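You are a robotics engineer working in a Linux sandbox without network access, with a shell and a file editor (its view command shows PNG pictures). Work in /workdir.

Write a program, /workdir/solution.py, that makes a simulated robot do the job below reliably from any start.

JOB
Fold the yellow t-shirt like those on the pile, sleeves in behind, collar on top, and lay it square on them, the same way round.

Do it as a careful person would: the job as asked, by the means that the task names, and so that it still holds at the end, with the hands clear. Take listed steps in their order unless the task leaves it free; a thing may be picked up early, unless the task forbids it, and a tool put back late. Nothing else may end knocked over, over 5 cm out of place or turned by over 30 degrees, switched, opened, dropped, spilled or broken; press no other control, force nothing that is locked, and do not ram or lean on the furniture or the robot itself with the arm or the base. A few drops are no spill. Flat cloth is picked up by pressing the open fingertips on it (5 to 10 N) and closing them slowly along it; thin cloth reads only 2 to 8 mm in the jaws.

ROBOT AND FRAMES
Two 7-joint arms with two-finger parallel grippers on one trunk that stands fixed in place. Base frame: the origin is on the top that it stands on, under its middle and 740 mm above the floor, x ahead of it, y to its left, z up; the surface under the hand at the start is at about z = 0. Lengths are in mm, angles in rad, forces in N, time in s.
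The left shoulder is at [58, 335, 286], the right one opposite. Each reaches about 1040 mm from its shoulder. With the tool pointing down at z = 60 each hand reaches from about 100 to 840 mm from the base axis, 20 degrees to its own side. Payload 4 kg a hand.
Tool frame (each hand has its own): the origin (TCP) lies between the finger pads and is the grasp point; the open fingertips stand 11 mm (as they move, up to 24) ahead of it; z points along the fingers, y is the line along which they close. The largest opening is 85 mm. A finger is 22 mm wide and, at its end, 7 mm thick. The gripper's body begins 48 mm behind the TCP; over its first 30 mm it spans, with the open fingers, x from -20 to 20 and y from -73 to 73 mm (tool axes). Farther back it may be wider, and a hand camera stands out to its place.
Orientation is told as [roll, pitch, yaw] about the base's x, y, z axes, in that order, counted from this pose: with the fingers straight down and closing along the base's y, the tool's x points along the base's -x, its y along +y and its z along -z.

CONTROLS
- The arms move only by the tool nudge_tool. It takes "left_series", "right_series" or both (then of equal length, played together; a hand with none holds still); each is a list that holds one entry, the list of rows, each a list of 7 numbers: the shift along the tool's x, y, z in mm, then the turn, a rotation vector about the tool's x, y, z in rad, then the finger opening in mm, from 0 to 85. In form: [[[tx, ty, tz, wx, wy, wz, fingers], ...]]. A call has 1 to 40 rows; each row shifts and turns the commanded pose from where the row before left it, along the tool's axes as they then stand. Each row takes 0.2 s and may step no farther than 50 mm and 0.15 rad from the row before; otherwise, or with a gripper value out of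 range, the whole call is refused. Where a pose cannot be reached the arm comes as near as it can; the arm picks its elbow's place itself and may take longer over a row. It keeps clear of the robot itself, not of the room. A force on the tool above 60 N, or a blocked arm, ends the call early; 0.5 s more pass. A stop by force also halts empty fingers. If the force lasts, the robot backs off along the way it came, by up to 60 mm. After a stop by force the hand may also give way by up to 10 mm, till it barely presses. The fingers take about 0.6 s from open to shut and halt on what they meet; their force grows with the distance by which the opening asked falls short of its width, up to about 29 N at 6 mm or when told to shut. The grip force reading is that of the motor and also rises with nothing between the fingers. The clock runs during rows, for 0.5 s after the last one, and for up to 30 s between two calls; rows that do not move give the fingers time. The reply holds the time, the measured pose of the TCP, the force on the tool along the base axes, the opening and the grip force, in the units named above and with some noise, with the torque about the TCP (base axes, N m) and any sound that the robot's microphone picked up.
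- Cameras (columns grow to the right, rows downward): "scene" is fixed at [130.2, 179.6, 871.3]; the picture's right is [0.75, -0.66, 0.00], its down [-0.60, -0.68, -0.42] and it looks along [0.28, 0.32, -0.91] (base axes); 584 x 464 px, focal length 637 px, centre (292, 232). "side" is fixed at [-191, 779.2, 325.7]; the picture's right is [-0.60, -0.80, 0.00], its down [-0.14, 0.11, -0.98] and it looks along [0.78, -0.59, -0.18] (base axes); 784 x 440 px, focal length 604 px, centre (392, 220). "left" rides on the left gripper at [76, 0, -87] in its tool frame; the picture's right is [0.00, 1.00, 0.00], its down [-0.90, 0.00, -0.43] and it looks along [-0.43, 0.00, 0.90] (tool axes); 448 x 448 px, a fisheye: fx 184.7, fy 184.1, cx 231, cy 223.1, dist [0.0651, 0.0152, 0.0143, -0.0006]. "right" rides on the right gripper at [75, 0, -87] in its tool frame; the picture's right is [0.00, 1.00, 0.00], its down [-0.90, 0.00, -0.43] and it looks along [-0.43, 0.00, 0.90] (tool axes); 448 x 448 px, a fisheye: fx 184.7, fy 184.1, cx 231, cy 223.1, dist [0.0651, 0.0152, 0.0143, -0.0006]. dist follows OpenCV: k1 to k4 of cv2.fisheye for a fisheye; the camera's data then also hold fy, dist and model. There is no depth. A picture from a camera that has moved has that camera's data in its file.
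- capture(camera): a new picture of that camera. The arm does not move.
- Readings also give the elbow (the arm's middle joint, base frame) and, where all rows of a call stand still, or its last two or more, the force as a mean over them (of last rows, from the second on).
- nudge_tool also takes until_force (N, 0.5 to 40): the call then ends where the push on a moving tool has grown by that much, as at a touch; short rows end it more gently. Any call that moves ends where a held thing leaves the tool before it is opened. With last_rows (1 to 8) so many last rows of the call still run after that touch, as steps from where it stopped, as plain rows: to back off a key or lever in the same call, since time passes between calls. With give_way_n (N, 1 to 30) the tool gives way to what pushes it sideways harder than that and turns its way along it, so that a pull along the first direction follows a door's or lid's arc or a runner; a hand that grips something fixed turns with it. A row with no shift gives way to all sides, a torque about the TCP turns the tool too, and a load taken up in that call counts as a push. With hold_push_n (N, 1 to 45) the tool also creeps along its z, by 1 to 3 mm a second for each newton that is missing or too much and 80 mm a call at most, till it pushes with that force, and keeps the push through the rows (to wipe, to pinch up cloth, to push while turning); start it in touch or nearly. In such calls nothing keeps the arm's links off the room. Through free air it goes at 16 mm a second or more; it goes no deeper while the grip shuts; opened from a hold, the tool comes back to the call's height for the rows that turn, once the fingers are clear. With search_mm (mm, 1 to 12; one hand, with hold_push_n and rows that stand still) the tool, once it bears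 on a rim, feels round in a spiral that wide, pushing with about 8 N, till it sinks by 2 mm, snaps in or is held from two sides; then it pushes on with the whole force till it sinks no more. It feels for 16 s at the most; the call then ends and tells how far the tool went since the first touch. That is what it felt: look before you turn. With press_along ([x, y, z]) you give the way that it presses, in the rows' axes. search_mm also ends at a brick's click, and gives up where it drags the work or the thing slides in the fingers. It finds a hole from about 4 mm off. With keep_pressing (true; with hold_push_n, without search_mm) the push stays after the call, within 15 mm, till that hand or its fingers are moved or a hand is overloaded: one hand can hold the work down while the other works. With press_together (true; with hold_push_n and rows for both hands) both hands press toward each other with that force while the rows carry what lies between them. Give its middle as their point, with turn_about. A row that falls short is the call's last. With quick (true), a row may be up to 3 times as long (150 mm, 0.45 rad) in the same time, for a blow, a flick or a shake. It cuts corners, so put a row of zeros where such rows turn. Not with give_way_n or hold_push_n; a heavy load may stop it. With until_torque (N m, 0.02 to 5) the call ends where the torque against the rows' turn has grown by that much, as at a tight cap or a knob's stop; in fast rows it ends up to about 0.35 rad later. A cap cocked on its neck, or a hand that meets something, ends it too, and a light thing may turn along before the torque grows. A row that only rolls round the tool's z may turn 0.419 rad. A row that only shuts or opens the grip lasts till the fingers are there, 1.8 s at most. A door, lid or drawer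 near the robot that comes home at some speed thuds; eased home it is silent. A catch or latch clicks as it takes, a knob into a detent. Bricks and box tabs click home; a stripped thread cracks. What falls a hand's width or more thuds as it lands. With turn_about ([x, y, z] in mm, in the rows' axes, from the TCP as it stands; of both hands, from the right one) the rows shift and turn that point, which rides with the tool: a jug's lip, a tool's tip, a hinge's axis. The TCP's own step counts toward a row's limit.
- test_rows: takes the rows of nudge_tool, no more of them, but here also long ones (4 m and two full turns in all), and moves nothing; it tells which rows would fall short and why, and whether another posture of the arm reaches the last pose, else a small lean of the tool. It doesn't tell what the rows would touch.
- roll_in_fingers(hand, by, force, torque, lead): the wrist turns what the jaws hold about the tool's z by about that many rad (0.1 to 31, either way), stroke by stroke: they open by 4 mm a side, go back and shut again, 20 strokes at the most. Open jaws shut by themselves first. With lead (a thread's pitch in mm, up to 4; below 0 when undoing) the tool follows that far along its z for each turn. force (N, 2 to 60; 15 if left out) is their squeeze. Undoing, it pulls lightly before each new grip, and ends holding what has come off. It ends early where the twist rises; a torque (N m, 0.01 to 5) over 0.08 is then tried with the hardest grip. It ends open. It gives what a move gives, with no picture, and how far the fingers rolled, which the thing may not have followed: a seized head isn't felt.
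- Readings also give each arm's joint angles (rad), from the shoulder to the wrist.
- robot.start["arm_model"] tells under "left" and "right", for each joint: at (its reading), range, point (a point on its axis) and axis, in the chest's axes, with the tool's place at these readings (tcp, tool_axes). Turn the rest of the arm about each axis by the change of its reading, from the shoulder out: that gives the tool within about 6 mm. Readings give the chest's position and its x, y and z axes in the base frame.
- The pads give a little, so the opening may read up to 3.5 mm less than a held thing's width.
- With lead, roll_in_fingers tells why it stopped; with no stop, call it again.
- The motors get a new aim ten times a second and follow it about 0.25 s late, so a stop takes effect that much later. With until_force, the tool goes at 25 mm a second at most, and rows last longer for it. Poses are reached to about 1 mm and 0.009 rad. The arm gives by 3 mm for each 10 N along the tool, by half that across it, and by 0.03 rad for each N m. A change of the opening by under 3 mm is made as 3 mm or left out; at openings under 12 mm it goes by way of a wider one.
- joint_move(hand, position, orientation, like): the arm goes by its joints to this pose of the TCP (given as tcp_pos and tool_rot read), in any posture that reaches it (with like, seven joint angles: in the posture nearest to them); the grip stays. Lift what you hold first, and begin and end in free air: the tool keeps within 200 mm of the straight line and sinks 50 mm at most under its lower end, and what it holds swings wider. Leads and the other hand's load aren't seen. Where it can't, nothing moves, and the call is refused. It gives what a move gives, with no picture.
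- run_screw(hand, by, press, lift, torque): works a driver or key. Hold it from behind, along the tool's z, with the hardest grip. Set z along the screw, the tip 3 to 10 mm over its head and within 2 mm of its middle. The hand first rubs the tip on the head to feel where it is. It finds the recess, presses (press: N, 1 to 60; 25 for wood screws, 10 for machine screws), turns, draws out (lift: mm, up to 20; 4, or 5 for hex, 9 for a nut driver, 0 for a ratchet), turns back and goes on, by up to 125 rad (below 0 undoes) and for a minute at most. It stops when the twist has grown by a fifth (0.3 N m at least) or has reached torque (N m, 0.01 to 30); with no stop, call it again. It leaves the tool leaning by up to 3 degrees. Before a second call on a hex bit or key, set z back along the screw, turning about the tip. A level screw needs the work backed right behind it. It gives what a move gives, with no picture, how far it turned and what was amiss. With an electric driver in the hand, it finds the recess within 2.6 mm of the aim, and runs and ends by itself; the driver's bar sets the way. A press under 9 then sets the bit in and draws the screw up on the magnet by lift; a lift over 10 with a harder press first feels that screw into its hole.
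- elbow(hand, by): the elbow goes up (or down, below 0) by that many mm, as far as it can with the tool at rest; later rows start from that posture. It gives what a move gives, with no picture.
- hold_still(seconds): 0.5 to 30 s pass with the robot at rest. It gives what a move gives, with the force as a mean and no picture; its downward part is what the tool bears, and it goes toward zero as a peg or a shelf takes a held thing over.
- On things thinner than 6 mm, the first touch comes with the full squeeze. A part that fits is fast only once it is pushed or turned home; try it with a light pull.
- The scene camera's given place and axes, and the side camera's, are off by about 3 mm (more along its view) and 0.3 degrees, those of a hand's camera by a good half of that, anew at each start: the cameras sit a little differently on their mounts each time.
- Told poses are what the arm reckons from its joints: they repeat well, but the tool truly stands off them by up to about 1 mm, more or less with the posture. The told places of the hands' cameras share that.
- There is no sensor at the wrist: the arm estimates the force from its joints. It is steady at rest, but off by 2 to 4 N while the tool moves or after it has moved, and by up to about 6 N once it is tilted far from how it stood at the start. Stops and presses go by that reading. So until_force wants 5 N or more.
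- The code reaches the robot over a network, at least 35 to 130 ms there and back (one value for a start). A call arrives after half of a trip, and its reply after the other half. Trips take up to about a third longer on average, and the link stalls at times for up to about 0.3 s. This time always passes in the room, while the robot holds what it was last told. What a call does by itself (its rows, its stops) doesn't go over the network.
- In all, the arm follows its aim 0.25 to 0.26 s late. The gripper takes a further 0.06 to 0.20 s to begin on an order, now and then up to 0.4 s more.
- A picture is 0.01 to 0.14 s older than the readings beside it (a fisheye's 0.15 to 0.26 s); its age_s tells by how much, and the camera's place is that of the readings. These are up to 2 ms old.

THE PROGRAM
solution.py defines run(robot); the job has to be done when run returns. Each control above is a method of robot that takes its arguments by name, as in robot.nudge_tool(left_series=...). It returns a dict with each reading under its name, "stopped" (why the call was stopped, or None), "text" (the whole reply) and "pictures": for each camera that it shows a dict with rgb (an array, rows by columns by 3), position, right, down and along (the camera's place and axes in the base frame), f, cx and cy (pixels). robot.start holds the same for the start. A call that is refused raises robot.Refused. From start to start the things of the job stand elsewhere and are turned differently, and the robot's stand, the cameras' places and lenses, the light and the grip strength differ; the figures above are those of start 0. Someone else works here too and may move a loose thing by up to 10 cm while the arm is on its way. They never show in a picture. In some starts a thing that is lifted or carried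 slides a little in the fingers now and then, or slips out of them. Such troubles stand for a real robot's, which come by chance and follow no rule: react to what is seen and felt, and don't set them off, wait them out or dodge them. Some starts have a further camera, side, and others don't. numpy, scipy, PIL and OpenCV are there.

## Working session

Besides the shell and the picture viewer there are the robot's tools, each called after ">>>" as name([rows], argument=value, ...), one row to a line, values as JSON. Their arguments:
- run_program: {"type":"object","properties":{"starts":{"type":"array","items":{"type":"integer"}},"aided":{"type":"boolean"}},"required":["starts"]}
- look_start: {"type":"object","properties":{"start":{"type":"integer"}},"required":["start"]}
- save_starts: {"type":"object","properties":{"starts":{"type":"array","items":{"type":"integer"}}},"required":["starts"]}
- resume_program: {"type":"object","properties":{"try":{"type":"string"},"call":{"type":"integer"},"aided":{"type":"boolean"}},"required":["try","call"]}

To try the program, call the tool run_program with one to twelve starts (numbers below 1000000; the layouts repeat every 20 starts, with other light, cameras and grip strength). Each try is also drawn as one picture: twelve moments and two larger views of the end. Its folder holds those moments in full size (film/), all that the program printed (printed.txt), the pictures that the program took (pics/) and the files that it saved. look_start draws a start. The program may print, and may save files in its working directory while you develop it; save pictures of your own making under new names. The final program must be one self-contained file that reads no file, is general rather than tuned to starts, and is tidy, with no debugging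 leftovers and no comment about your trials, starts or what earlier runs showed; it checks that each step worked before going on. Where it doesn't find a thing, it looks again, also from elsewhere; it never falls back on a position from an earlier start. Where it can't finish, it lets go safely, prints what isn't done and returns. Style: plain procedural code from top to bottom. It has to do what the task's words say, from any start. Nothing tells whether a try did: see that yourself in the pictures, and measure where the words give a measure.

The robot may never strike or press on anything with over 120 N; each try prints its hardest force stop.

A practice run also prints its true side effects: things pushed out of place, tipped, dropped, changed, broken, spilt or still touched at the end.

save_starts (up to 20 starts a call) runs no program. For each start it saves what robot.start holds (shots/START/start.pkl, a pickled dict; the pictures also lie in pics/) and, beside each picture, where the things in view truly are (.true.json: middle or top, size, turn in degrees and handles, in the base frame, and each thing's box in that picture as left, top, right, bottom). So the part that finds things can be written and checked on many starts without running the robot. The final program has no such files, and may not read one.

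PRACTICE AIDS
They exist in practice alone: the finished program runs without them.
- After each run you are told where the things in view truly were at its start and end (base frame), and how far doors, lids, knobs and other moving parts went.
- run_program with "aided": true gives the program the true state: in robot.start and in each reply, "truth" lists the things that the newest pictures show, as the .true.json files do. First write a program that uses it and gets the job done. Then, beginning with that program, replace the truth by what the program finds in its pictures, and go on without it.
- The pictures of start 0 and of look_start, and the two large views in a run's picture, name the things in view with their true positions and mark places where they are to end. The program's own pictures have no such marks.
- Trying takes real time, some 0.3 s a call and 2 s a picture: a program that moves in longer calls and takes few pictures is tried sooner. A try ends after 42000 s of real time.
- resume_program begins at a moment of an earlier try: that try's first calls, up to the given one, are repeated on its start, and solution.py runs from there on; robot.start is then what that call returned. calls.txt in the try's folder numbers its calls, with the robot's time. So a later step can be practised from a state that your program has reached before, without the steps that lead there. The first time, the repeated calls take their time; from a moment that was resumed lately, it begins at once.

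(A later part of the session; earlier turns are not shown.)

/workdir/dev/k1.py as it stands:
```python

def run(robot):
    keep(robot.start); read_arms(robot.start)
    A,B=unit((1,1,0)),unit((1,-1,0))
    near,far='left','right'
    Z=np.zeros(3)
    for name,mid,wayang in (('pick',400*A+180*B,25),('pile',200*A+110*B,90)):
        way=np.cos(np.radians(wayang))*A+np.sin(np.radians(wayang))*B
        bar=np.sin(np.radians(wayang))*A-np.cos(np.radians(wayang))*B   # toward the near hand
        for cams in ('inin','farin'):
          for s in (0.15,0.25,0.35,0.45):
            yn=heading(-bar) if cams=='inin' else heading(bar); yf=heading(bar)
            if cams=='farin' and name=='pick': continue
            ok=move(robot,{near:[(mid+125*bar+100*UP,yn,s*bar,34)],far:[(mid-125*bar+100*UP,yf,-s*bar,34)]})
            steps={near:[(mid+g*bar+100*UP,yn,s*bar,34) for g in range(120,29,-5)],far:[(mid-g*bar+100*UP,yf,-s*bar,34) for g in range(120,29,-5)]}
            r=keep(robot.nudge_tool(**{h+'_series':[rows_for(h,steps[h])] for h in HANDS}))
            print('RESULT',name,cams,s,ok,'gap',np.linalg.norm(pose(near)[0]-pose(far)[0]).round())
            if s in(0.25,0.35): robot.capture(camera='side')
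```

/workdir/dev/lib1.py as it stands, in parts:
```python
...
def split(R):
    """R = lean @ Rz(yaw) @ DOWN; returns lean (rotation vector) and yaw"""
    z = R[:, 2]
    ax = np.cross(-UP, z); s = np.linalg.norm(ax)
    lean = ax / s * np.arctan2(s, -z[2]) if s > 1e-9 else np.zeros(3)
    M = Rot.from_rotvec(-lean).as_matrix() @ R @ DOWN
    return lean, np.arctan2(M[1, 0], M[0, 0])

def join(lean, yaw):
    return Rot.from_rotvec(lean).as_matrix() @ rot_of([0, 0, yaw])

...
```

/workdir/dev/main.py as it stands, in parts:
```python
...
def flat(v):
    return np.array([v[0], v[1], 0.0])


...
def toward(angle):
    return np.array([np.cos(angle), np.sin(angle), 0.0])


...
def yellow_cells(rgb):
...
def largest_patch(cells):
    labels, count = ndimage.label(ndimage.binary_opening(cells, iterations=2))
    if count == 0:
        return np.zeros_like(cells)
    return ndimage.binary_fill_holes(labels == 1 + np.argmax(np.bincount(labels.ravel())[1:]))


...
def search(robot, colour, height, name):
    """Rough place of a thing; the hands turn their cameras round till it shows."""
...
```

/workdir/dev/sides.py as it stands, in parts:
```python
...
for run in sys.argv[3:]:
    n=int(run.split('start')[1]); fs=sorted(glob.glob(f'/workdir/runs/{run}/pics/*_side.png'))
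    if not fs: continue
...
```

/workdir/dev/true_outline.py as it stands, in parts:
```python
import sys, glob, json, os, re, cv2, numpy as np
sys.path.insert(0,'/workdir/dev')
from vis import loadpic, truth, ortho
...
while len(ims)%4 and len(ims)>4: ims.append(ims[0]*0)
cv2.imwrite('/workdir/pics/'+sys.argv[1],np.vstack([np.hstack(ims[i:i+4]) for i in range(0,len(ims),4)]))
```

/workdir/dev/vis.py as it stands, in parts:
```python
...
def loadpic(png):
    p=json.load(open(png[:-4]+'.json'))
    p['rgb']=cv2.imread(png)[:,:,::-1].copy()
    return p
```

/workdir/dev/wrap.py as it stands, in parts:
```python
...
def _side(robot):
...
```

View /workdir/runs/015_start140/film.png

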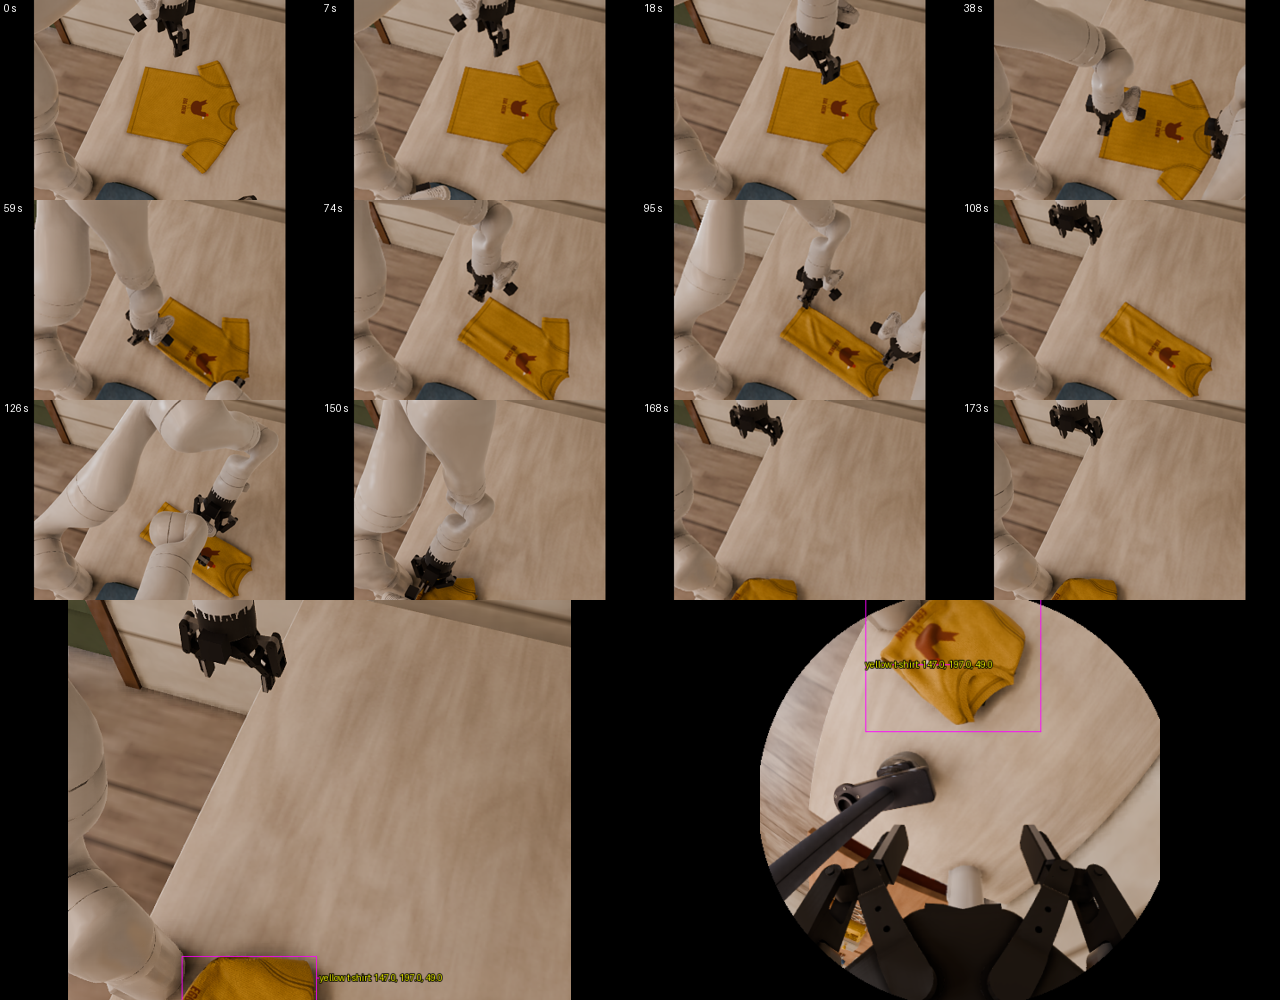

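```bash
cd /workdir; ls runs/015_start140/pics/*side.png runs/015_start157/pics/*side.png runs/015_start156/pics/*side.png runs/015_start145/pics/*side.png runs/013_start100/pics/*side.png | tr '\n' ' '; cat dev/flaps.py | head -40; head -c 1500 dev/steps.py; grep -n '^def ' dev/steps.py dev/steps_flip.py dev/e?.py dev/k1.py dev/x1.py; cat dev/resume.py
```

```text
runs/013_start100/pics/000_side.png runs/013_start100/pics/042_side.png runs/013_start100/pics/045_side.png runs/013_start100/pics/063_side.png runs/013_start100/pics/066_side.png runs/013_start100/pics/091_side.png runs/013_start100/pics/094_side.png runs/013_start100/pics/096_side.png runs/013_start100/pics/112_side.png runs/015_start140/pics/000_side.png runs/015_start140/pics/042_side.png runs/015_start140/pics/044_side.png runs/015_start140/pics/047_side.png runs/015_start140/pics/065_side.png runs/015_start140/pics/067_side.png runs/015_start140/pics/070_side.png runs/015_start140/pics/096_side.png runs/015_start140/pics/099_side.png runs/015_start140/pics/101_side.png runs/015_start140/pics/113_side.png runs/015_start145/pics/000_side.png runs/015_start145/pics/043_side.png runs/015_start145/pics/045_side.png runs/015_start145/pics/048_side.png runs/015_start145/pics/066_side.png runs/015_start145/pics/068_side.png runs/015_start145/pics/071_side.png runs/015_start145/pics/097_side.png runs/015_start145/pics/100_side.png runs/015_start145/pics/102_side.png runs/015_start145/pics/114_side.png runs/015_start156/pics/000_side.png runs/015_start156/pics/042_side.png runs/015_start156/pics/044_side.png runs/015_start156/pics/047_side.png runs/015_start156/pics/065_side.png runs/015_start156/pics/067_side.png runs/015_start156/pics/070_side.png runs/015_start156/pics/097_side.png runs/015_start156/pics/099_side.png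 runs/015_start156/pics/102_side.png runs/015_start156/pics/115_side.png runs/015_start157/pics/000_side.png runs/015_start157/pics/041_side.png runs/015_start157/pics/043_side.png runs/015_start157/pics/046_side.png runs/015_start157/pics/064_side.png runs/015_start157/pics/066_side.png runs/015_start157/pics/069_side.png runs/015_start157/pics/094_side.png runs/015_start157/pics/096_side.png runs/015_start157/pics/099_side.png runs/015_start157/pics/113_side.png import sys, json, numpy as np
for run in sys.argv[1:]:
    out=[]; tag=''
    for l in open(f'/workdir/runs/{run}/log.txt'):
        if l.startswith('# follow'): tag=l.split(',')[1].strip()
        if l.startswith('# misfit'): tag='end'
        if l.startswith('T '):
            for t in json.loads(l[2:]):
                if t['name'].startswith('yellow'):
                    c=np.array(t['own_corners']); out.append(f"{tag}: {np.linalg.norm(c[0]-c[1]):.0f}/{np.linalg.norm(c[2]-c[3]):.0f}")
    print(run[-8:],' | '.join(out[2:]))


# ---------------------------------------------------------------- looking

UPRIGHT = np.zeros(3)
CLOTH_TOP = 4.0
PILE_TOP = 40.0
P = dict(splay=0.15, turn_max=25, lean_end=0.35, tuck_T=40)


def picture_from(robot, camera):
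    return robot.capture(camera=camera)["pictures"][camera]


def lookout(hand, place, height=400.0):
    """A hand pose with its camera over this place."""
    out = unit(flat(place - state[hand]["shoulder"]))
    best = None
    for swing, back in itertools.product((0.0, 0.8, -0.8, 1.6, -1.6), (0.0, 0.15, 0.3, -0.15)):
        yaw, lean = heading(out) + swing, -back * out
        axes = tool_axes(yaw, lean)
        tip = flat(place) + height * UP - 0.5 * height * back * out - axes @ (CAMERA_OUT, 0, -87 - TIP)
        merit = min(reach_margin(hand, tip, lean), 25) - 10 * abs(back) - 2 * abs(swing)
        if best is None or merit > best[0]:
            best = (merit, (tip, yaw, lean, 85.0))
    return best[1]


def rest_pose(hand):
    """Up and out of the other hand's way."""
    out = state["along"]
    return flat(state[hand]["shoulder"]) + 400 * out + 200 * UP, heading(out), UPRIGHT, 85.0


def settle(robot, hand):
    """Brings the elbow back over the line from the shoulder to the wrist."""
    reading = state["reading"]
    joints = reading[hand + "_joint angles"]
    if abs(joints[2]) > 0.6:
        tip, yaw, lean = pose(hand)
        bearing = heading(wrist_of(hand, tip, lean) - state[hand]["shoulder"])
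        sense = state[hand]["sense"]
    dev/steps.py:11:def picture_from(robot, camera):
dev/steps.py:15:def lookout(hand, place, height=400.0):
dev/steps.py:29:def rest_pose(hand):
dev/steps.py:35:def settle(robot, hand):
dev/steps.py:51:def shirt_points(robot, hand, place, height=CLOTH_TOP):
dev/steps.py:56:def look_at_shirt(robot, place, height=CLOTH_TOP):
dev/steps.py:64:def look_at_pile(robot, place):
dev/steps.py:71:def straight_edge(points, along, out, low, high):
dev/steps.py:81:def measure_body(points, up, length):
dev/steps.py:98:def room_margin(places, pile):
dev/steps.py:109:def top_at(shirt, x):
dev/steps.py:113:def crease_points(shirt, x):
dev/steps.py:121:def plan_first_fold(shirt, pile, width):
dev/steps.py:159:def fitted_lean(hand, tip, wish, way, side=None):
dev/steps.py:171:def camera_yaw(hand, place, line):
dev/steps.py:176:def pinch(robot, grips, opening, push=7.0):
dev/steps.py:185:def let_go(robot, hands, way, opening=24.0):
dev/steps.py:196:def slide(robot, shirt, shift):
dev/steps.py:209:def carry(robot, grips, way, keys, step=25.0, close=False):
dev/steps.py:223:def tuck(robot, ends, out, flap, spot, turn, back):
dev/steps.py:247:def fold_onto_pile(robot, strip, pile):
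dev/steps.py:284:def run(robot):
dev/steps_flip.py:10:def picture_from(robot, camera):
dev/steps_flip.py:14:def lookout(hand, place, height=400.0):
dev/steps_flip.py:28:def rest_pose(hand):
dev/steps_flip.py:35:def shirt_points(robot, hand, place, height=CLOTH_TOP):
dev/steps_flip.py:40:def look_at_shirt(robot, place, height=CLOTH_TOP):
dev/steps_flip.py:47:def look_at_pile(robot, place):
dev/steps_flip.py:56:def room_margin(places, pile):
dev/steps_flip.py:67:def crease_points(shirt, width):
dev/steps_flip.py:77:def plan_slide(shirt, pile, width):
dev/steps_flip.py:92:def plan_spread(shirt, pile, width):
dev/steps_flip.py:136:def pinch(robot, grips, push=7.0):
dev/steps_flip.py:149:def let_go(robot, hands, opening=24.0):
dev/steps_flip.py:161:def slide(robot, shirt, shift):
dev/steps_flip.py:176:def turn_over(robot, shirt, pile, width):
dev/steps_flip.py:211:def straight_edge(points, along, out, low, high):
dev/steps_flip.py:221:def fold_side(robot, points, way, up, width):
dev/steps_flip.py:253:def measure_strip(points, up):
dev/steps_flip.py:269:def fold_hem(robot, strip):
dev/steps_flip.py:290:def carry(robot, bundle, pile):
dev/steps_flip.py:319:def run(robot):
dev/e1.py:1:def run(robot):
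dev/e2.py:1:def run(robot):
dev/e3.py:1:def slide_test(robot, c, u, v, near):
dev/e3.py:20:def flip_test(robot, c, u, v, near, far):
dev/e3.py:61:def run(robot):
dev/k1.py:2:def run(robot):
dev/x1.py:2:def run(robot):

def dev_setup(robot, sign):
    for hand, s in (("left", 1), ("right", -1)):
        state[hand] = dict(shoulder=np.array([59.9, 330.0 * s, 285.6]), upper=420.8, fore=314.4, wrist=333.5, bow=2.042, shortest=243.2, sense=-s)
    keep(robot.hold_still(seconds=0.5))
    state["near"], state["far"] = HANDS if sign > 0 else HANDS[::-1]
    state["along"], state["across"] = unit((1, sign, 0)), unit((1, -sign, 0))
    state["table"] = (-237, 322)
    state["rest"] = {state["near"]: state["along"], state["far"]: state["along"]}

def dev_pile(x, y, deg):
    up = toward(np.radians(deg + 90))
    return dict(middle=np.array([x, y, 0.0]), up=up, right=np.cross(up, UP), width=152, length=164)
```

```bash
cd /workdir; cat > dev/hang.py <<'E'
import sys, glob, cv2, numpy as np
sys.path.insert(0,'/workdir/dev')
from vis import loadpic, truth
import main as b
# usage: hang.py out run... : per run, crops of the last four side pictures
rows=[]
for run in sys.argv[2:]:
    fs=sorted(glob.glob(f'/workdir/runs/{run}/pics/*_side.png')); ims=[]
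    if len(fs)<4: continue
    for f in fs[-4:]:
        p=loadpic(f); rgb=p['rgb'].astype(np.float32); m=b.largest_patch(b.yellow_cells(cv2.GaussianBlur(rgb,(0,0),1)))
        yy,xx=np.nonzero(m); u,v=((xx.min()+xx.max())/2,(yy.min()+yy.max())/2) if m.any() else (392,220)
        K=2.3; M=np.array([[K,0,240-K*u],[0,K,180-K*v]])
        im=cv2.warpAffine(np.ascontiguousarray(p['rgb'][:,:,::-1]),M,(480,360),flags=cv2.INTER_CUBIC)
        im=(255*(im/255.)**0.75).astype(np.uint8)
        cv2.putText(im,run,(5,20),0,0.6,(0,0,255),2); ims.append(im)
    rows.append(np.hstack(ims))
cv2.imwrite('/workdir/pics/'+sys.argv[1],np.vstack(rows))
E
python dev/hang.py h.png 015_start140 013_start100 015_start157 015_start156; python dev/flaps.py $(cd runs; ls -d 013* 014*)
```

```text
start100 5: 100/96 | 11: 44/95 | 2: 44/97 | 10: 70/61 | 17: 77/60 | end: 77/61 | end: 77/61
start113 5: 106/104 | 11: 34/99 | 2: 37/101 | 10: 66/69 | 17: 72/71 | end: 72/71 | end: 72/71
start115 5: 88/101 | 11: 30/99 | 2: 28/98 | 10: 57/55 | 17: 60/55 | end: 59/54 | end: 59/54
start119 5: 104/102 | 11: 52/100 | 2: 56/100 | 10: 79/72 | 17: 83/72 | end: 83/72 | end: 83/72
_start60 5: 102/99 | 11: 51/96 | 2: 62/97 | 10: 94/36 | 17: 107/21 | end: 107/21 | end: 107/21
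_start73 5: 100/95 | 11: 52/93 | 2: 57/93 | 10: 94/46 | 17: 104/39 | end: 104/38 | end: 104/38
_start75 5: 86/93 | 11: 45/98 | 2: 45/99 | 10: 59/68 | 17: 59/69 | end: 59/69 | end: 59/69
_start79 5: 102/96 | 11: 54/87 | 2: 68/87 | 10: 84/25 | 17: 99/48 | end: 99/46 | end: 99/46
_start80 5: 99/96 | 11: 60/98 | 2: 65/97 | 10: 112/57 | 17: 118/56 | end: 120/56 | end: 120/56
_start93 5: 94/100 | 11: 37/96 | 2: 34/96 | 10: 70/67 | 17: 75/65 | end: 74/65 | end: 74/65
_start95 5: 103/112 | 11: 34/94 | 2: 41/95 | 10: 75/64 | 17: 91/60 | end: 91/59 | end: 91/59
_start99 5: 97/96 | 11: 45/96 | 2: 45/96 | 10: 90/58 | 17: 108/40 | end: 107/39 | end: 107/39
start120 5: 108/113 | 11: 51/100 | 2: 56/101 | 10: 75/60 | 17: 99/53 | end: 100/52 | end: 100/52
start123 5: 86/99 | 11: 33/94 | 2: 28/94 | 10: 82/40 | 17: 96/49 | end: 96/48 | end: 96/48
start124 5: 100/89 | 11: 47/89 | 2: 45/90 | 10: 83/55 | 17: 94/51 | end: 94/50 | end: 94/50
start125 5: 108/101 | 11: 55/91 | 2: 63/92 | 10: 83/33 | 17: 110/30 | 4: 94/34 | 10: 95/30 | 17: 103/25 | end: 104/25 | end: 104/25
start126 5: 104/108 | 11: 43/106 | 2: 45/107 | 10: 80/86 | 17: 95/84 | end: 95/85 | end: 95/85
start127 5: 99/102 | 11: 49/104 | 2: 48/104 | 10: 58/58 | 17: 79/57 | end: 81/57 | end: 81/57
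start129 5: 113/105 | 11: 39/98 | 2: 43/99 | 10: 55/51 | 17: 64/49 | end: 64/49 | end: 64/49
start130 5: 94/81 | 11: 61/78 | 2: 66/81 | 10: 88/29 | 17: 97/24 | end: 97/24 | end: 97/24
start132 
start134 5: 91/93 | 11: 40/96 | 2: 45/95 | 10: 70/75 | 17: 89/70 | end: 89/71 | end: 89/71
start136 5: 95/103 | 11: 54/98 | 2: 55/98 | 5: 80/61 | 10: 68/116 | 17: 32/124 | end: 34/122 | end: 34/122
start139 3: 69/31 | 5: 113/58 | 11: 105/60
```

View /workdir/pics/h.png

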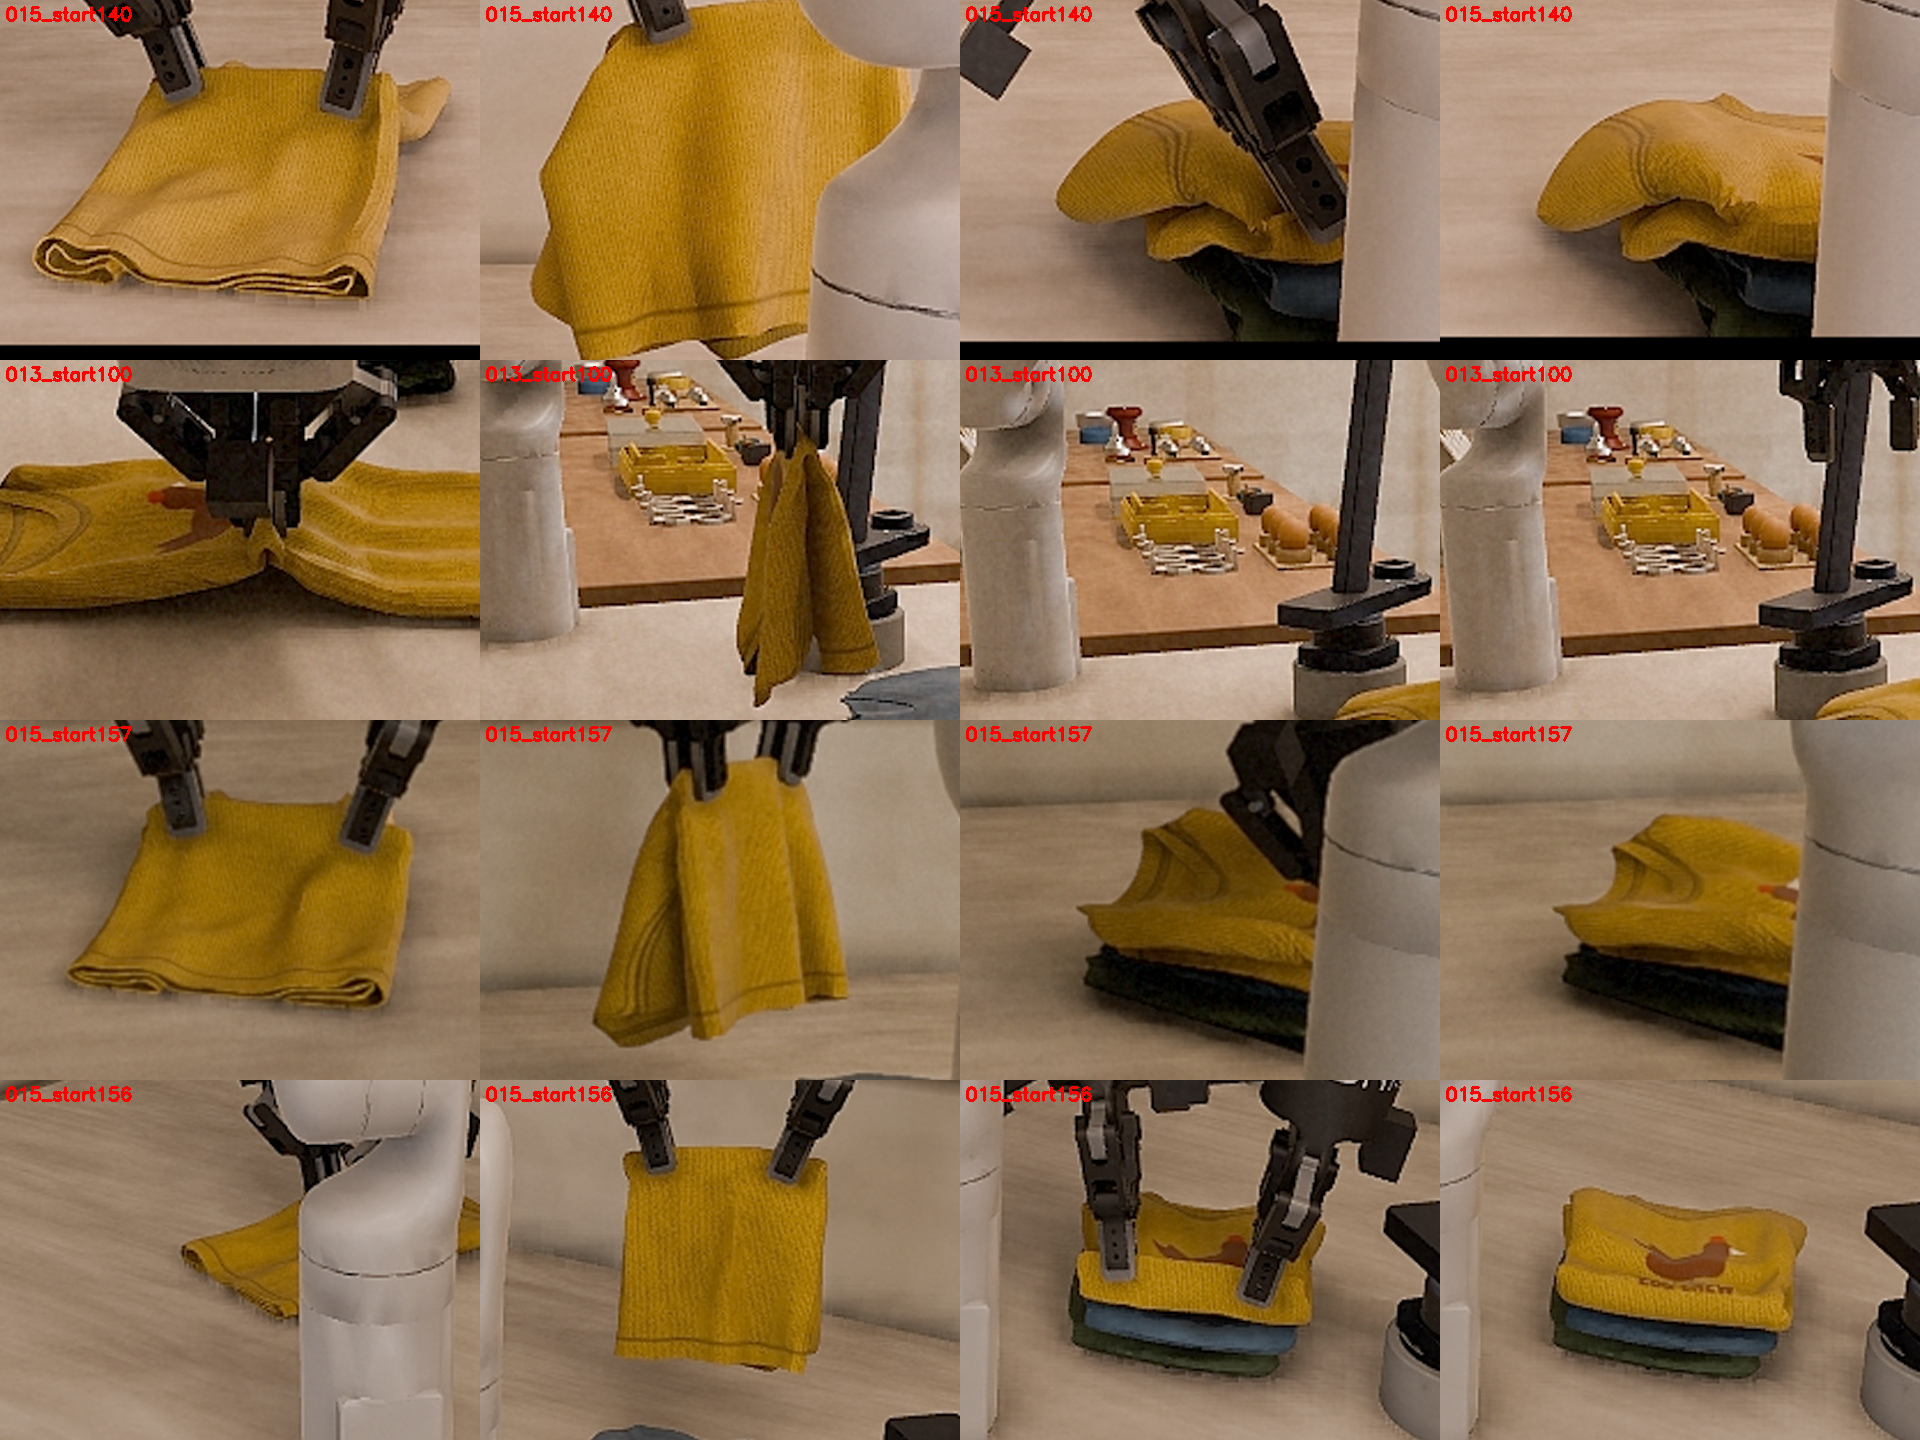

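```bash
cd /workdir; cat > dev/zoom.py <<'E'
import sys, glob, cv2, numpy as np
sys.path.insert(0,'/workdir/dev')
from vis import loadpic, truth
import main as b
# usage: zoom.py out K cols file... : crops round the yellow patch
ims=[]; K=float(sys.argv[2]); C=int(sys.argv[3]); W=1920//C; H=W*2//3
for f in sys.argv[4:]:
    p=loadpic(f); rgb=p['rgb'].astype(np.float32); m=b.largest_patch(b.yellow_cells(cv2.GaussianBlur(rgb,(0,0),1)))
    yy,xx=np.nonzero(m); u,v=((xx.min()+xx.max())/2,(yy.min()+yy.max())/2) if m.any() else (392,220)
    M=np.array([[K,0,W/2-K*u],[0,K,H/2-K*v]])
    im=cv2.warpAffine(np.ascontiguousarray(p['rgb'][:,:,::-1]),M,(W,H),flags=cv2.INTER_CUBIC)
    im=(255*(im/255.)**0.75).astype(np.uint8)
    cv2.putText(im,f.replace('runs/','').replace('/pics',''),(5,20),0,0.6,(0,0,255),2); ims.append(im)
while len(ims)%C: ims.append(ims[0]*0)
cv2.imwrite('/workdir/pics/'+sys.argv[1],np.vstack([np.hstack(ims[i:i+C]) for i in range(0,len(ims),C)]))
E
python dev/zoom.py h.png 2.6 3 runs/015_start140/pics/{042,044,047,065,067,070}_side.png runs/015_start157/pics/{064,066,069}_side.png
```

```text
(no output)
```

View /workdir/pics/h.png

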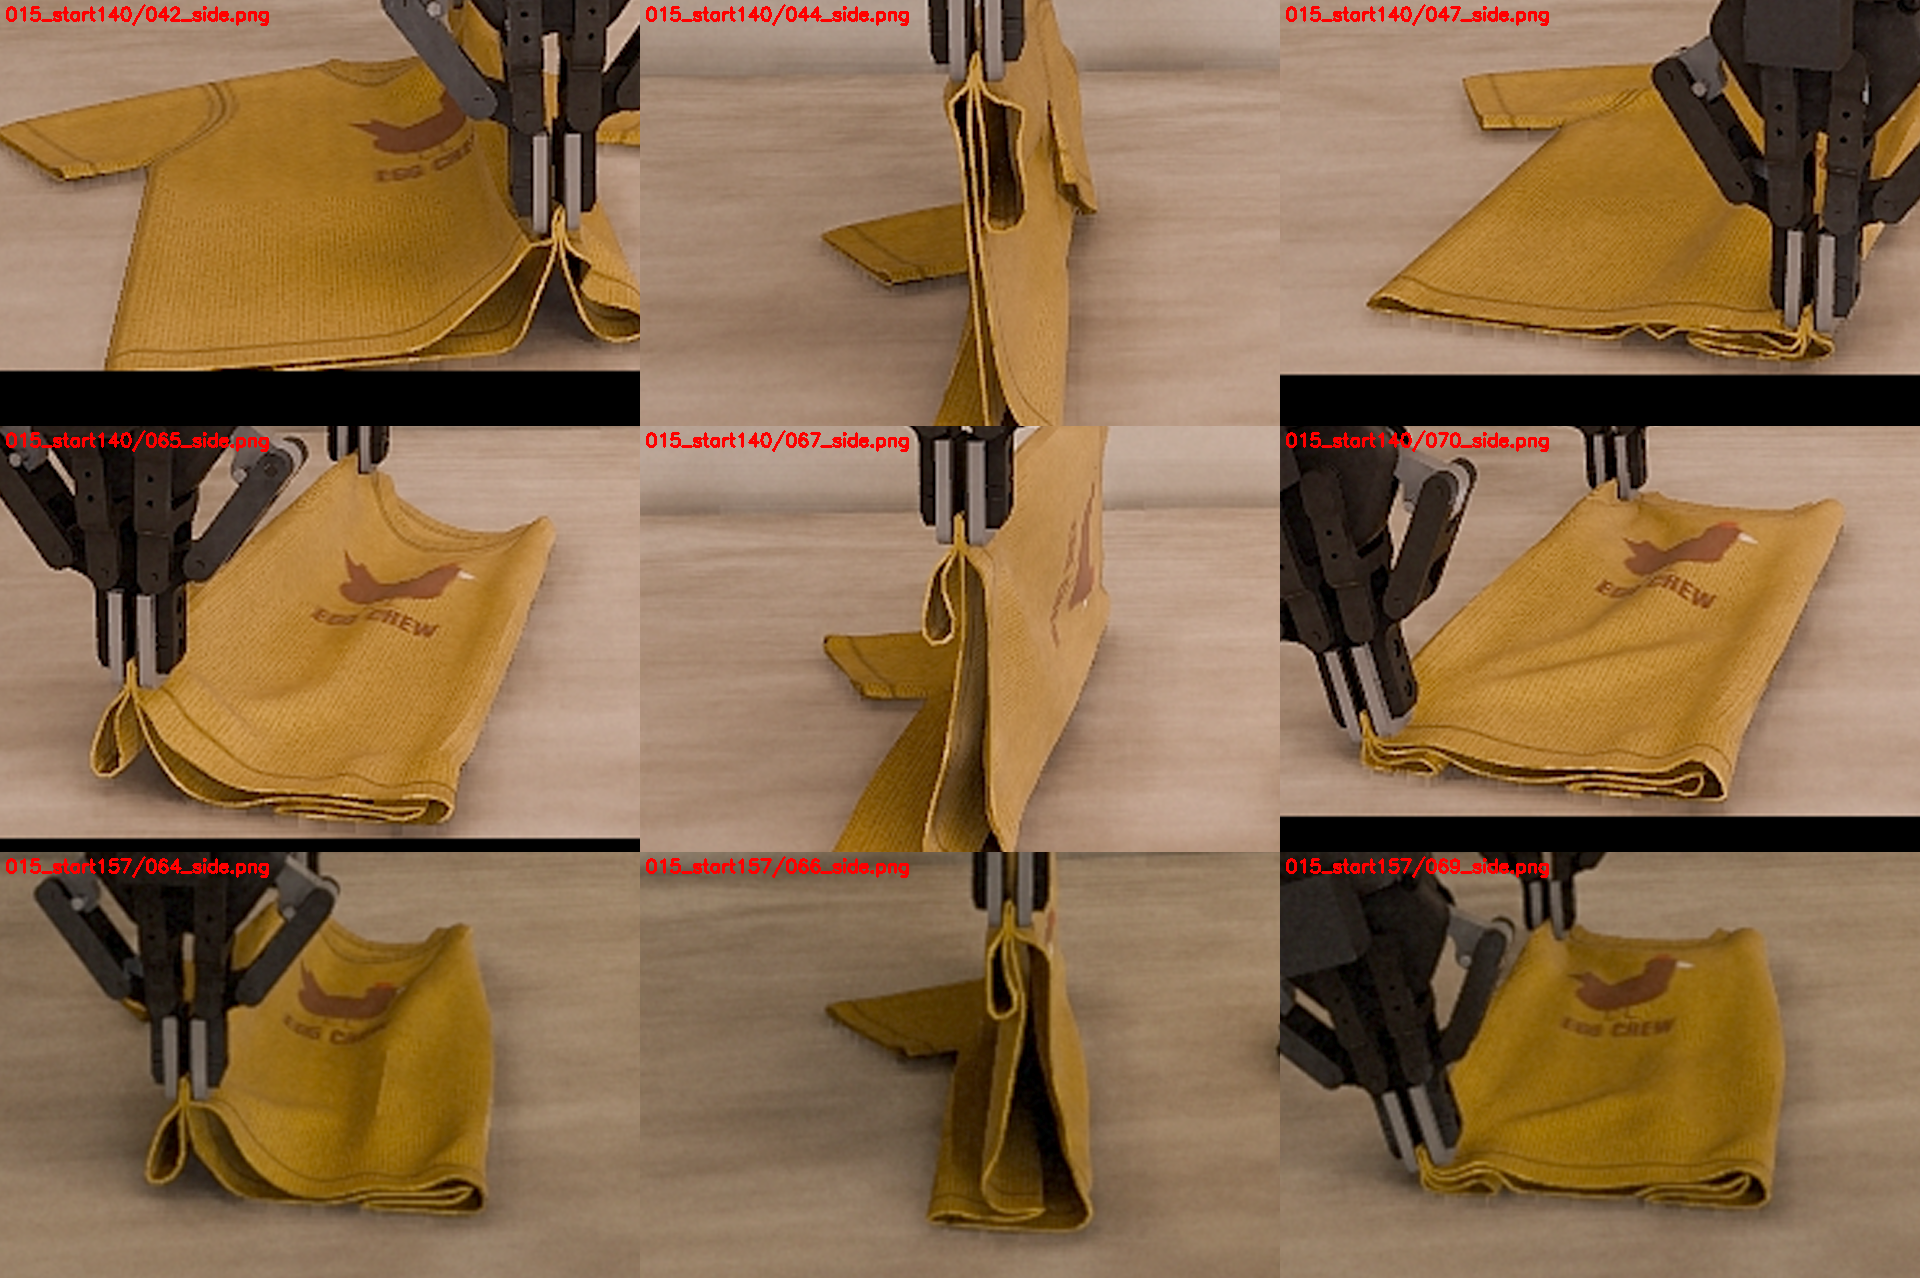

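```bash
cd /workdir; cat > dev/flap2.py <<'E'
import sys, json, re, glob, os, numpy as np
sys.path.insert(0,'/workdir/dev')
import main as b
def yellow(l):
    for t in json.loads(l[2:]):
        if t['name'].startswith('yellow'): return t
for run in sys.argv[1:]:
    f=f'/workdir/runs/{run}/log.txt'
    if not os.path.exists(f): continue
    L=open(f).read().split('\n')
    idx=[i for i,l in enumerate(L) if l.startswith('# look_at_shirt')]
    mi=[i for i,l in enumerate(L) if l.startswith('# misfit')]
    if not mi: continue
    m=re.match(r'# look_at_shirt origin \[(.*?)\] up (\S+) len (\S+) L \[(.*?)\] R \[(.*?)\]',L[idx[-1]])
    o=b.flat(np.array(m[1].split(),float)); up=b.toward(np.radians(float(m[2]))); r=np.cross(up,b.UP)
    E=[np.array(m[k].split(),float) for k in (4,5)]
    T0=[yellow(l) for l in L[:idx[-1]] if l.startswith('T ')]; T0=[t for t in T0 if t]
    T1=[yellow(l) for l in L[mi[-1]:] if l.startswith('T ')]; T1=[t for t in T1 if t]
    if not T0 or not T1: continue
    m=re.findall(r'# look_at_pile middle \[(.*?)\] dir (\S+)','\n'.join(L))[-1]; pm=b.flat(np.array(m[0].split(),float)); pu=b.toward(np.radians(float(m[1])+90)); pr=np.cross(pu,b.UP)
    c0=(np.array(T0[-1]['own_corners'])-o)@r; c1=(np.array(T1[-1]['own_corners'])-pm)@pr
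    th=[l for l in L if re.search(r'\] take_hold<lay',l)][-1]
    H=re.findall(r'\| [lr] \[(.*?)\] y\S+ l(\S+) Fz\S+ w(\S+)',th); H=sorted([((np.array(h[0].split(','),float)-o)@r,float(h[1]),float(h[2])) for h in H])
    mid=(H[0][0]+H[1][0])/2
    mis=np.array(L[mi[-1]].split('[')[1].strip(']').split(),float)
    par=' '.join(re.findall(r'# (?:TAPER|PAR) (.*)','\n'.join(L)))
    s=f"{run[:3]} {int(run.split('start')[1]):3d} {par:9s}"
    for name,sd,hem,slv,h,e,mf in (('L',-1,1,2,H[0],E[0],mis[0]),('R',1,0,3,H[1],E[1],mis[1])):
        s+=f" | {name} edge {e[1]:.0f} flapw {e[0]-sd*c0[hem]:3.0f} inset {e[1]-sd*h[0]:.0f} lean {h[1]:.2f} w {h[2]:.1f} sleeve {sd*(c1[slv]-(c0[slv]-mid)):3.0f} hem {sd*(c1[hem]-(c0[hem]-mid)):3.0f} out {mf:3.0f}"
    print(s)
E
python dev/flap2.py $(cd runs; ls -d 012* 013* 014*); grep -n 'INSET' dev/old/main_013.py
```

```text
012  40 0.0       | L edge 73 flapw 108 inset 17 lean 0.34 w 4.3 sleeve -36 hem  -6 out  16 | R edge 74 flapw 111 inset 20 lean 0.10 w 7.0 sleeve -35 hem -28 out  -5
012  41 6.0       | L edge 67 flapw 103 inset 17 lean 0.17 w 8.4 sleeve -52 hem  -7 out  14 | R edge 79 flapw 111 inset 20 lean 0.23 w 8.4 sleeve -23 hem -16 out  -7
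012  42 12.0      | L edge 62 flapw 105 inset 16 lean 0.14 w 8.4 sleeve -46 hem -17 out   9 | R edge 88 flapw 120 inset 20 lean 0.23 w 7.6 sleeve -14 hem -19 out  -4
012  45 12.0      | L edge 66 flapw 111 inset 17 lean 0.18 w 8.4 sleeve -68 hem  -9 out -10 | R edge 83 flapw 109 inset 19 lean 0.20 w 8.7 sleeve   1 hem  -9 out  -4
012  46 6.0       | L edge 65 flapw  95 inset 17 lean 0.20 w 6.0 sleeve -48 hem -16 out  15 | R edge 82 flapw  96 inset 21 lean 0.22 w 8.0 sleeve -40 hem -45 out  10
012  49 12.0      | L edge 58 flapw  93 inset 18 lean 0.34 w 5.6 sleeve -51 hem -10 out  15 | R edge 82 flapw 107 inset 19 lean 0.12 w 7.2 sleeve  -1 hem -72 out  -4
012  50 6.0       | L edge 65 flapw 112 inset 17 lean 0.33 w 4.8 sleeve -32 hem  -8 out  20 | R edge 88 flapw 112 inset 18 lean 0.01 w 8.0 sleeve -30 hem -51 out  -0
012  52 6.0       | L edge 63 flapw 115 inset 17 lean 0.19 w 6.8 sleeve -56 hem -10 out  13 | R edge 90 flapw 111 inset 19 lean 0.16 w 6.8 sleeve -11 hem -18 out  12
012  53 0.0       | L edge 73 flapw  96 inset 17 lean 0.23 w 6.7 sleeve -28 hem -10 out   8 | R edge 70 flapw  92 inset 22 lean 0.21 w 7.5 sleeve -20 hem -16 out   7
012  55 0.0       | L edge 69 flapw  91 inset 17 lean 0.19 w 7.6 sleeve -18 hem -24 out   9 | R edge 79 flapw 104 inset 20 lean 0.21 w 7.6 sleeve -31 hem -17 out  -2
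012  58 0.0       | L edge 70 flapw  89 inset 16 lean 0.19 w 8.0 sleeve -27 hem -17 out   2 | R edge 77 flapw 106 inset 20 lean 0.20 w 8.0 sleeve  -3 hem  -6 out  -4
012  59 0.0       | L edge 75 flapw 104 inset 18 lean 0.26 w 8.3 sleeve -21 hem -16 out  12 | R edge 75 flapw 126 inset 20 lean 0.12 w 7.5 sleeve -20 hem -17 out   3
013 100 (32, 32)  | L edge 70 flapw  90 inset 32 lean 0.43 w 7.6 sleeve -30 hem -14 out   2 | R edge 75 flapw  99 inset 34 lean 0.23 w 7.6 sleeve  -8 hem -20 out   8
013 113 (32, 32)  | L edge 65 flapw  72 inset 34 lean 0.37 w 6.0 sleeve -18 hem -22 out   4 | R edge 73 flapw  98 inset 36 lean 0.33 w 6.9 sleeve -12 hem -17 out   0
013 115 (32, 32)  | L edge 67 flapw  81 inset 33 lean 0.32 w 7.6 sleeve -37 hem  -9 out   6 | R edge 76 flapw  87 inset 35 lean 0.34 w 6.8 sleeve -13 hem -20 out   3
013 119 (32, 32)  | L edge 72 flapw  97 inset 33 lean 0.34 w 7.9 sleeve -26 hem  -4 out   3 | R edge 73 flapw 100 inset 37 lean 0.32 w 7.6 sleeve  -4 hem -28 out   2
013  60 (24, 24)  | L edge 72 flapw  94 inset 27 lean 0.38 w 5.9 sleeve -61 hem  -4 out  21 | R edge 73 flapw 100 inset 27 lean 0.17 w 6.7 sleeve -44 hem -51 out -11
013  73 (24, 24)  | L edge 71 flapw  91 inset 25 lean 0.28 w 7.3 sleeve -32 hem -24 out  14 | R edge 75 flapw 102 inset 27 lean 0.26 w 5.9 sleeve -31 hem -28 out   3
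013  75 (24, 24)  | L edge 75 flapw  96 inset 25 lean 0.26 w 7.7 sleeve -18 hem   1 out   0 | R edge 69 flapw  94 inset 26 lean 0.27 w 7.3 sleeve -10 hem -15 out   1
013  79 (24, 24)  | L edge 86 flapw  99 inset 24 lean 0.26 w 6.0 sleeve -70 hem  -9 out  11 | R edge 71 flapw 103 inset 28 lean 0.19 w 8.0 sleeve -62 hem -36 out   8
013  80 (16, 34)  | L edge 68 flapw 103 inset 35 lean 0.39 w 6.7 sleeve -43 hem -13 out  11 | R edge 78 flapw 105 inset 19 lean 0.15 w 6.3 sleeve  -0 hem -47 out   2
013  93 (16, 34)  | L edge 69 flapw  87 inset 35 lean 0.29 w 7.9 sleeve -23 hem -34 out   7 | R edge 76 flapw  90 inset 17 lean 0.25 w 7.9 sleeve  -8 hem  -4 out  -3
013  95 (16, 34)  | L edge 68 flapw  80 inset 36 lean 0.28 w 7.7 sleeve -43 hem -58 out   2 | R edge 74 flapw  87 inset 19 lean 0.29 w 7.2 sleeve   7 hem   1 out   7
013  99 (16, 34)  | L edge 67 flapw  93 inset 34 lean 0.28 w 8.0 sleeve -62 hem -53 out   7 | R edge 76 flapw 100 inset 19 lean 0.28 w 7.2 sleeve   4 hem  -9 out   2
014 120 inset38   | L edge 84 flapw  96 inset 39 lean 0.46 w 7.6 sleeve -42 hem  -3 out   8 | R edge 65 flapw 101 inset 43 lean 0.25 w 7.6 sleeve  -7 hem -46 out   1
014 123 shirt     | L edge 66 flapw  82 inset 33 lean 0.33 w 7.6 sleeve -35 hem -47 out   3 | R edge 78 flapw  91 inset 35 lean 0.32 w 6.5 sleeve -13 hem -17 out   8
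014 124 slip4     | L edge 72 flapw  90 inset 34 lean 0.31 w 8.4 sleeve -23 hem -33 out   9 | R edge 77 flapw 103 inset 37 lean 0.30 w 8.0 sleeve -17 hem -14 out   4
014 125 pile1     | L edge 79 flapw 100 inset 34 lean 0.31 w 6.8 sleeve -42 hem  -6 out  12 | R edge 71 flapw  99 inset 36 lean 0.30 w 7.2 sleeve -48 hem -42 out   5
014 126 pile2     | L edge 70 flapw  87 inset 32 lean 0.33 w 8.4 sleeve -20 hem -17 out   4 | R edge 74 flapw 100 inset 38 lean 0.33 w 8.4 sleeve  -4 hem -35 out   1
014 127 shirt     | L edge 73 flapw  94 inset 33 lean 0.42 w 7.3 sleeve -47 hem  -1 out   0 | R edge 68 flapw 101 inset 35 lean 0.25 w 7.3 sleeve  -2 hem -31 out  -4
014 129 inset38   | L edge 69 flapw  94 inset 39 lean 0.45 w 5.2 sleeve -21 hem  -1 out   9 | R edge 80 flapw  87 inset 40 lean 0.26 w 6.8 sleeve -28 hem -21 out   0
014 130 inset38   | L edge 81 flapw 104 inset 38 lean 0.47 w 7.6 sleeve -35 hem   9 out  16 | R edge 70 flapw 105 inset 42 lean 0.23 w 5.6 sleeve -49 hem -44 out   1
014 134 inset38   | L edge 72 flapw  88 inset 39 lean 0.56 w 6.0 sleeve -43 hem -27 out  -4 | R edge 67 flapw  87 inset 42 lean 0.23 w 6.8 sleeve  11 hem -22 out   8
014 136 slip3     | L edge 74 flapw 103 inset 33 lean 0.30 w 8.5 sleeve -62 hem  63 out   7 | R edge 73 flapw 100 inset 37 lean 0.33 w 8.1 sleeve -59 hem -18 out -29
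33:INSETS = (16, 16)   # the strip is pinched this far from its first and its last side fold
568:                     for side, inset in zip(sides, INSETS)])
569:    offset = (INSETS[0] - INSETS[1]) / 2 * sides[1] * pile["right"]
```

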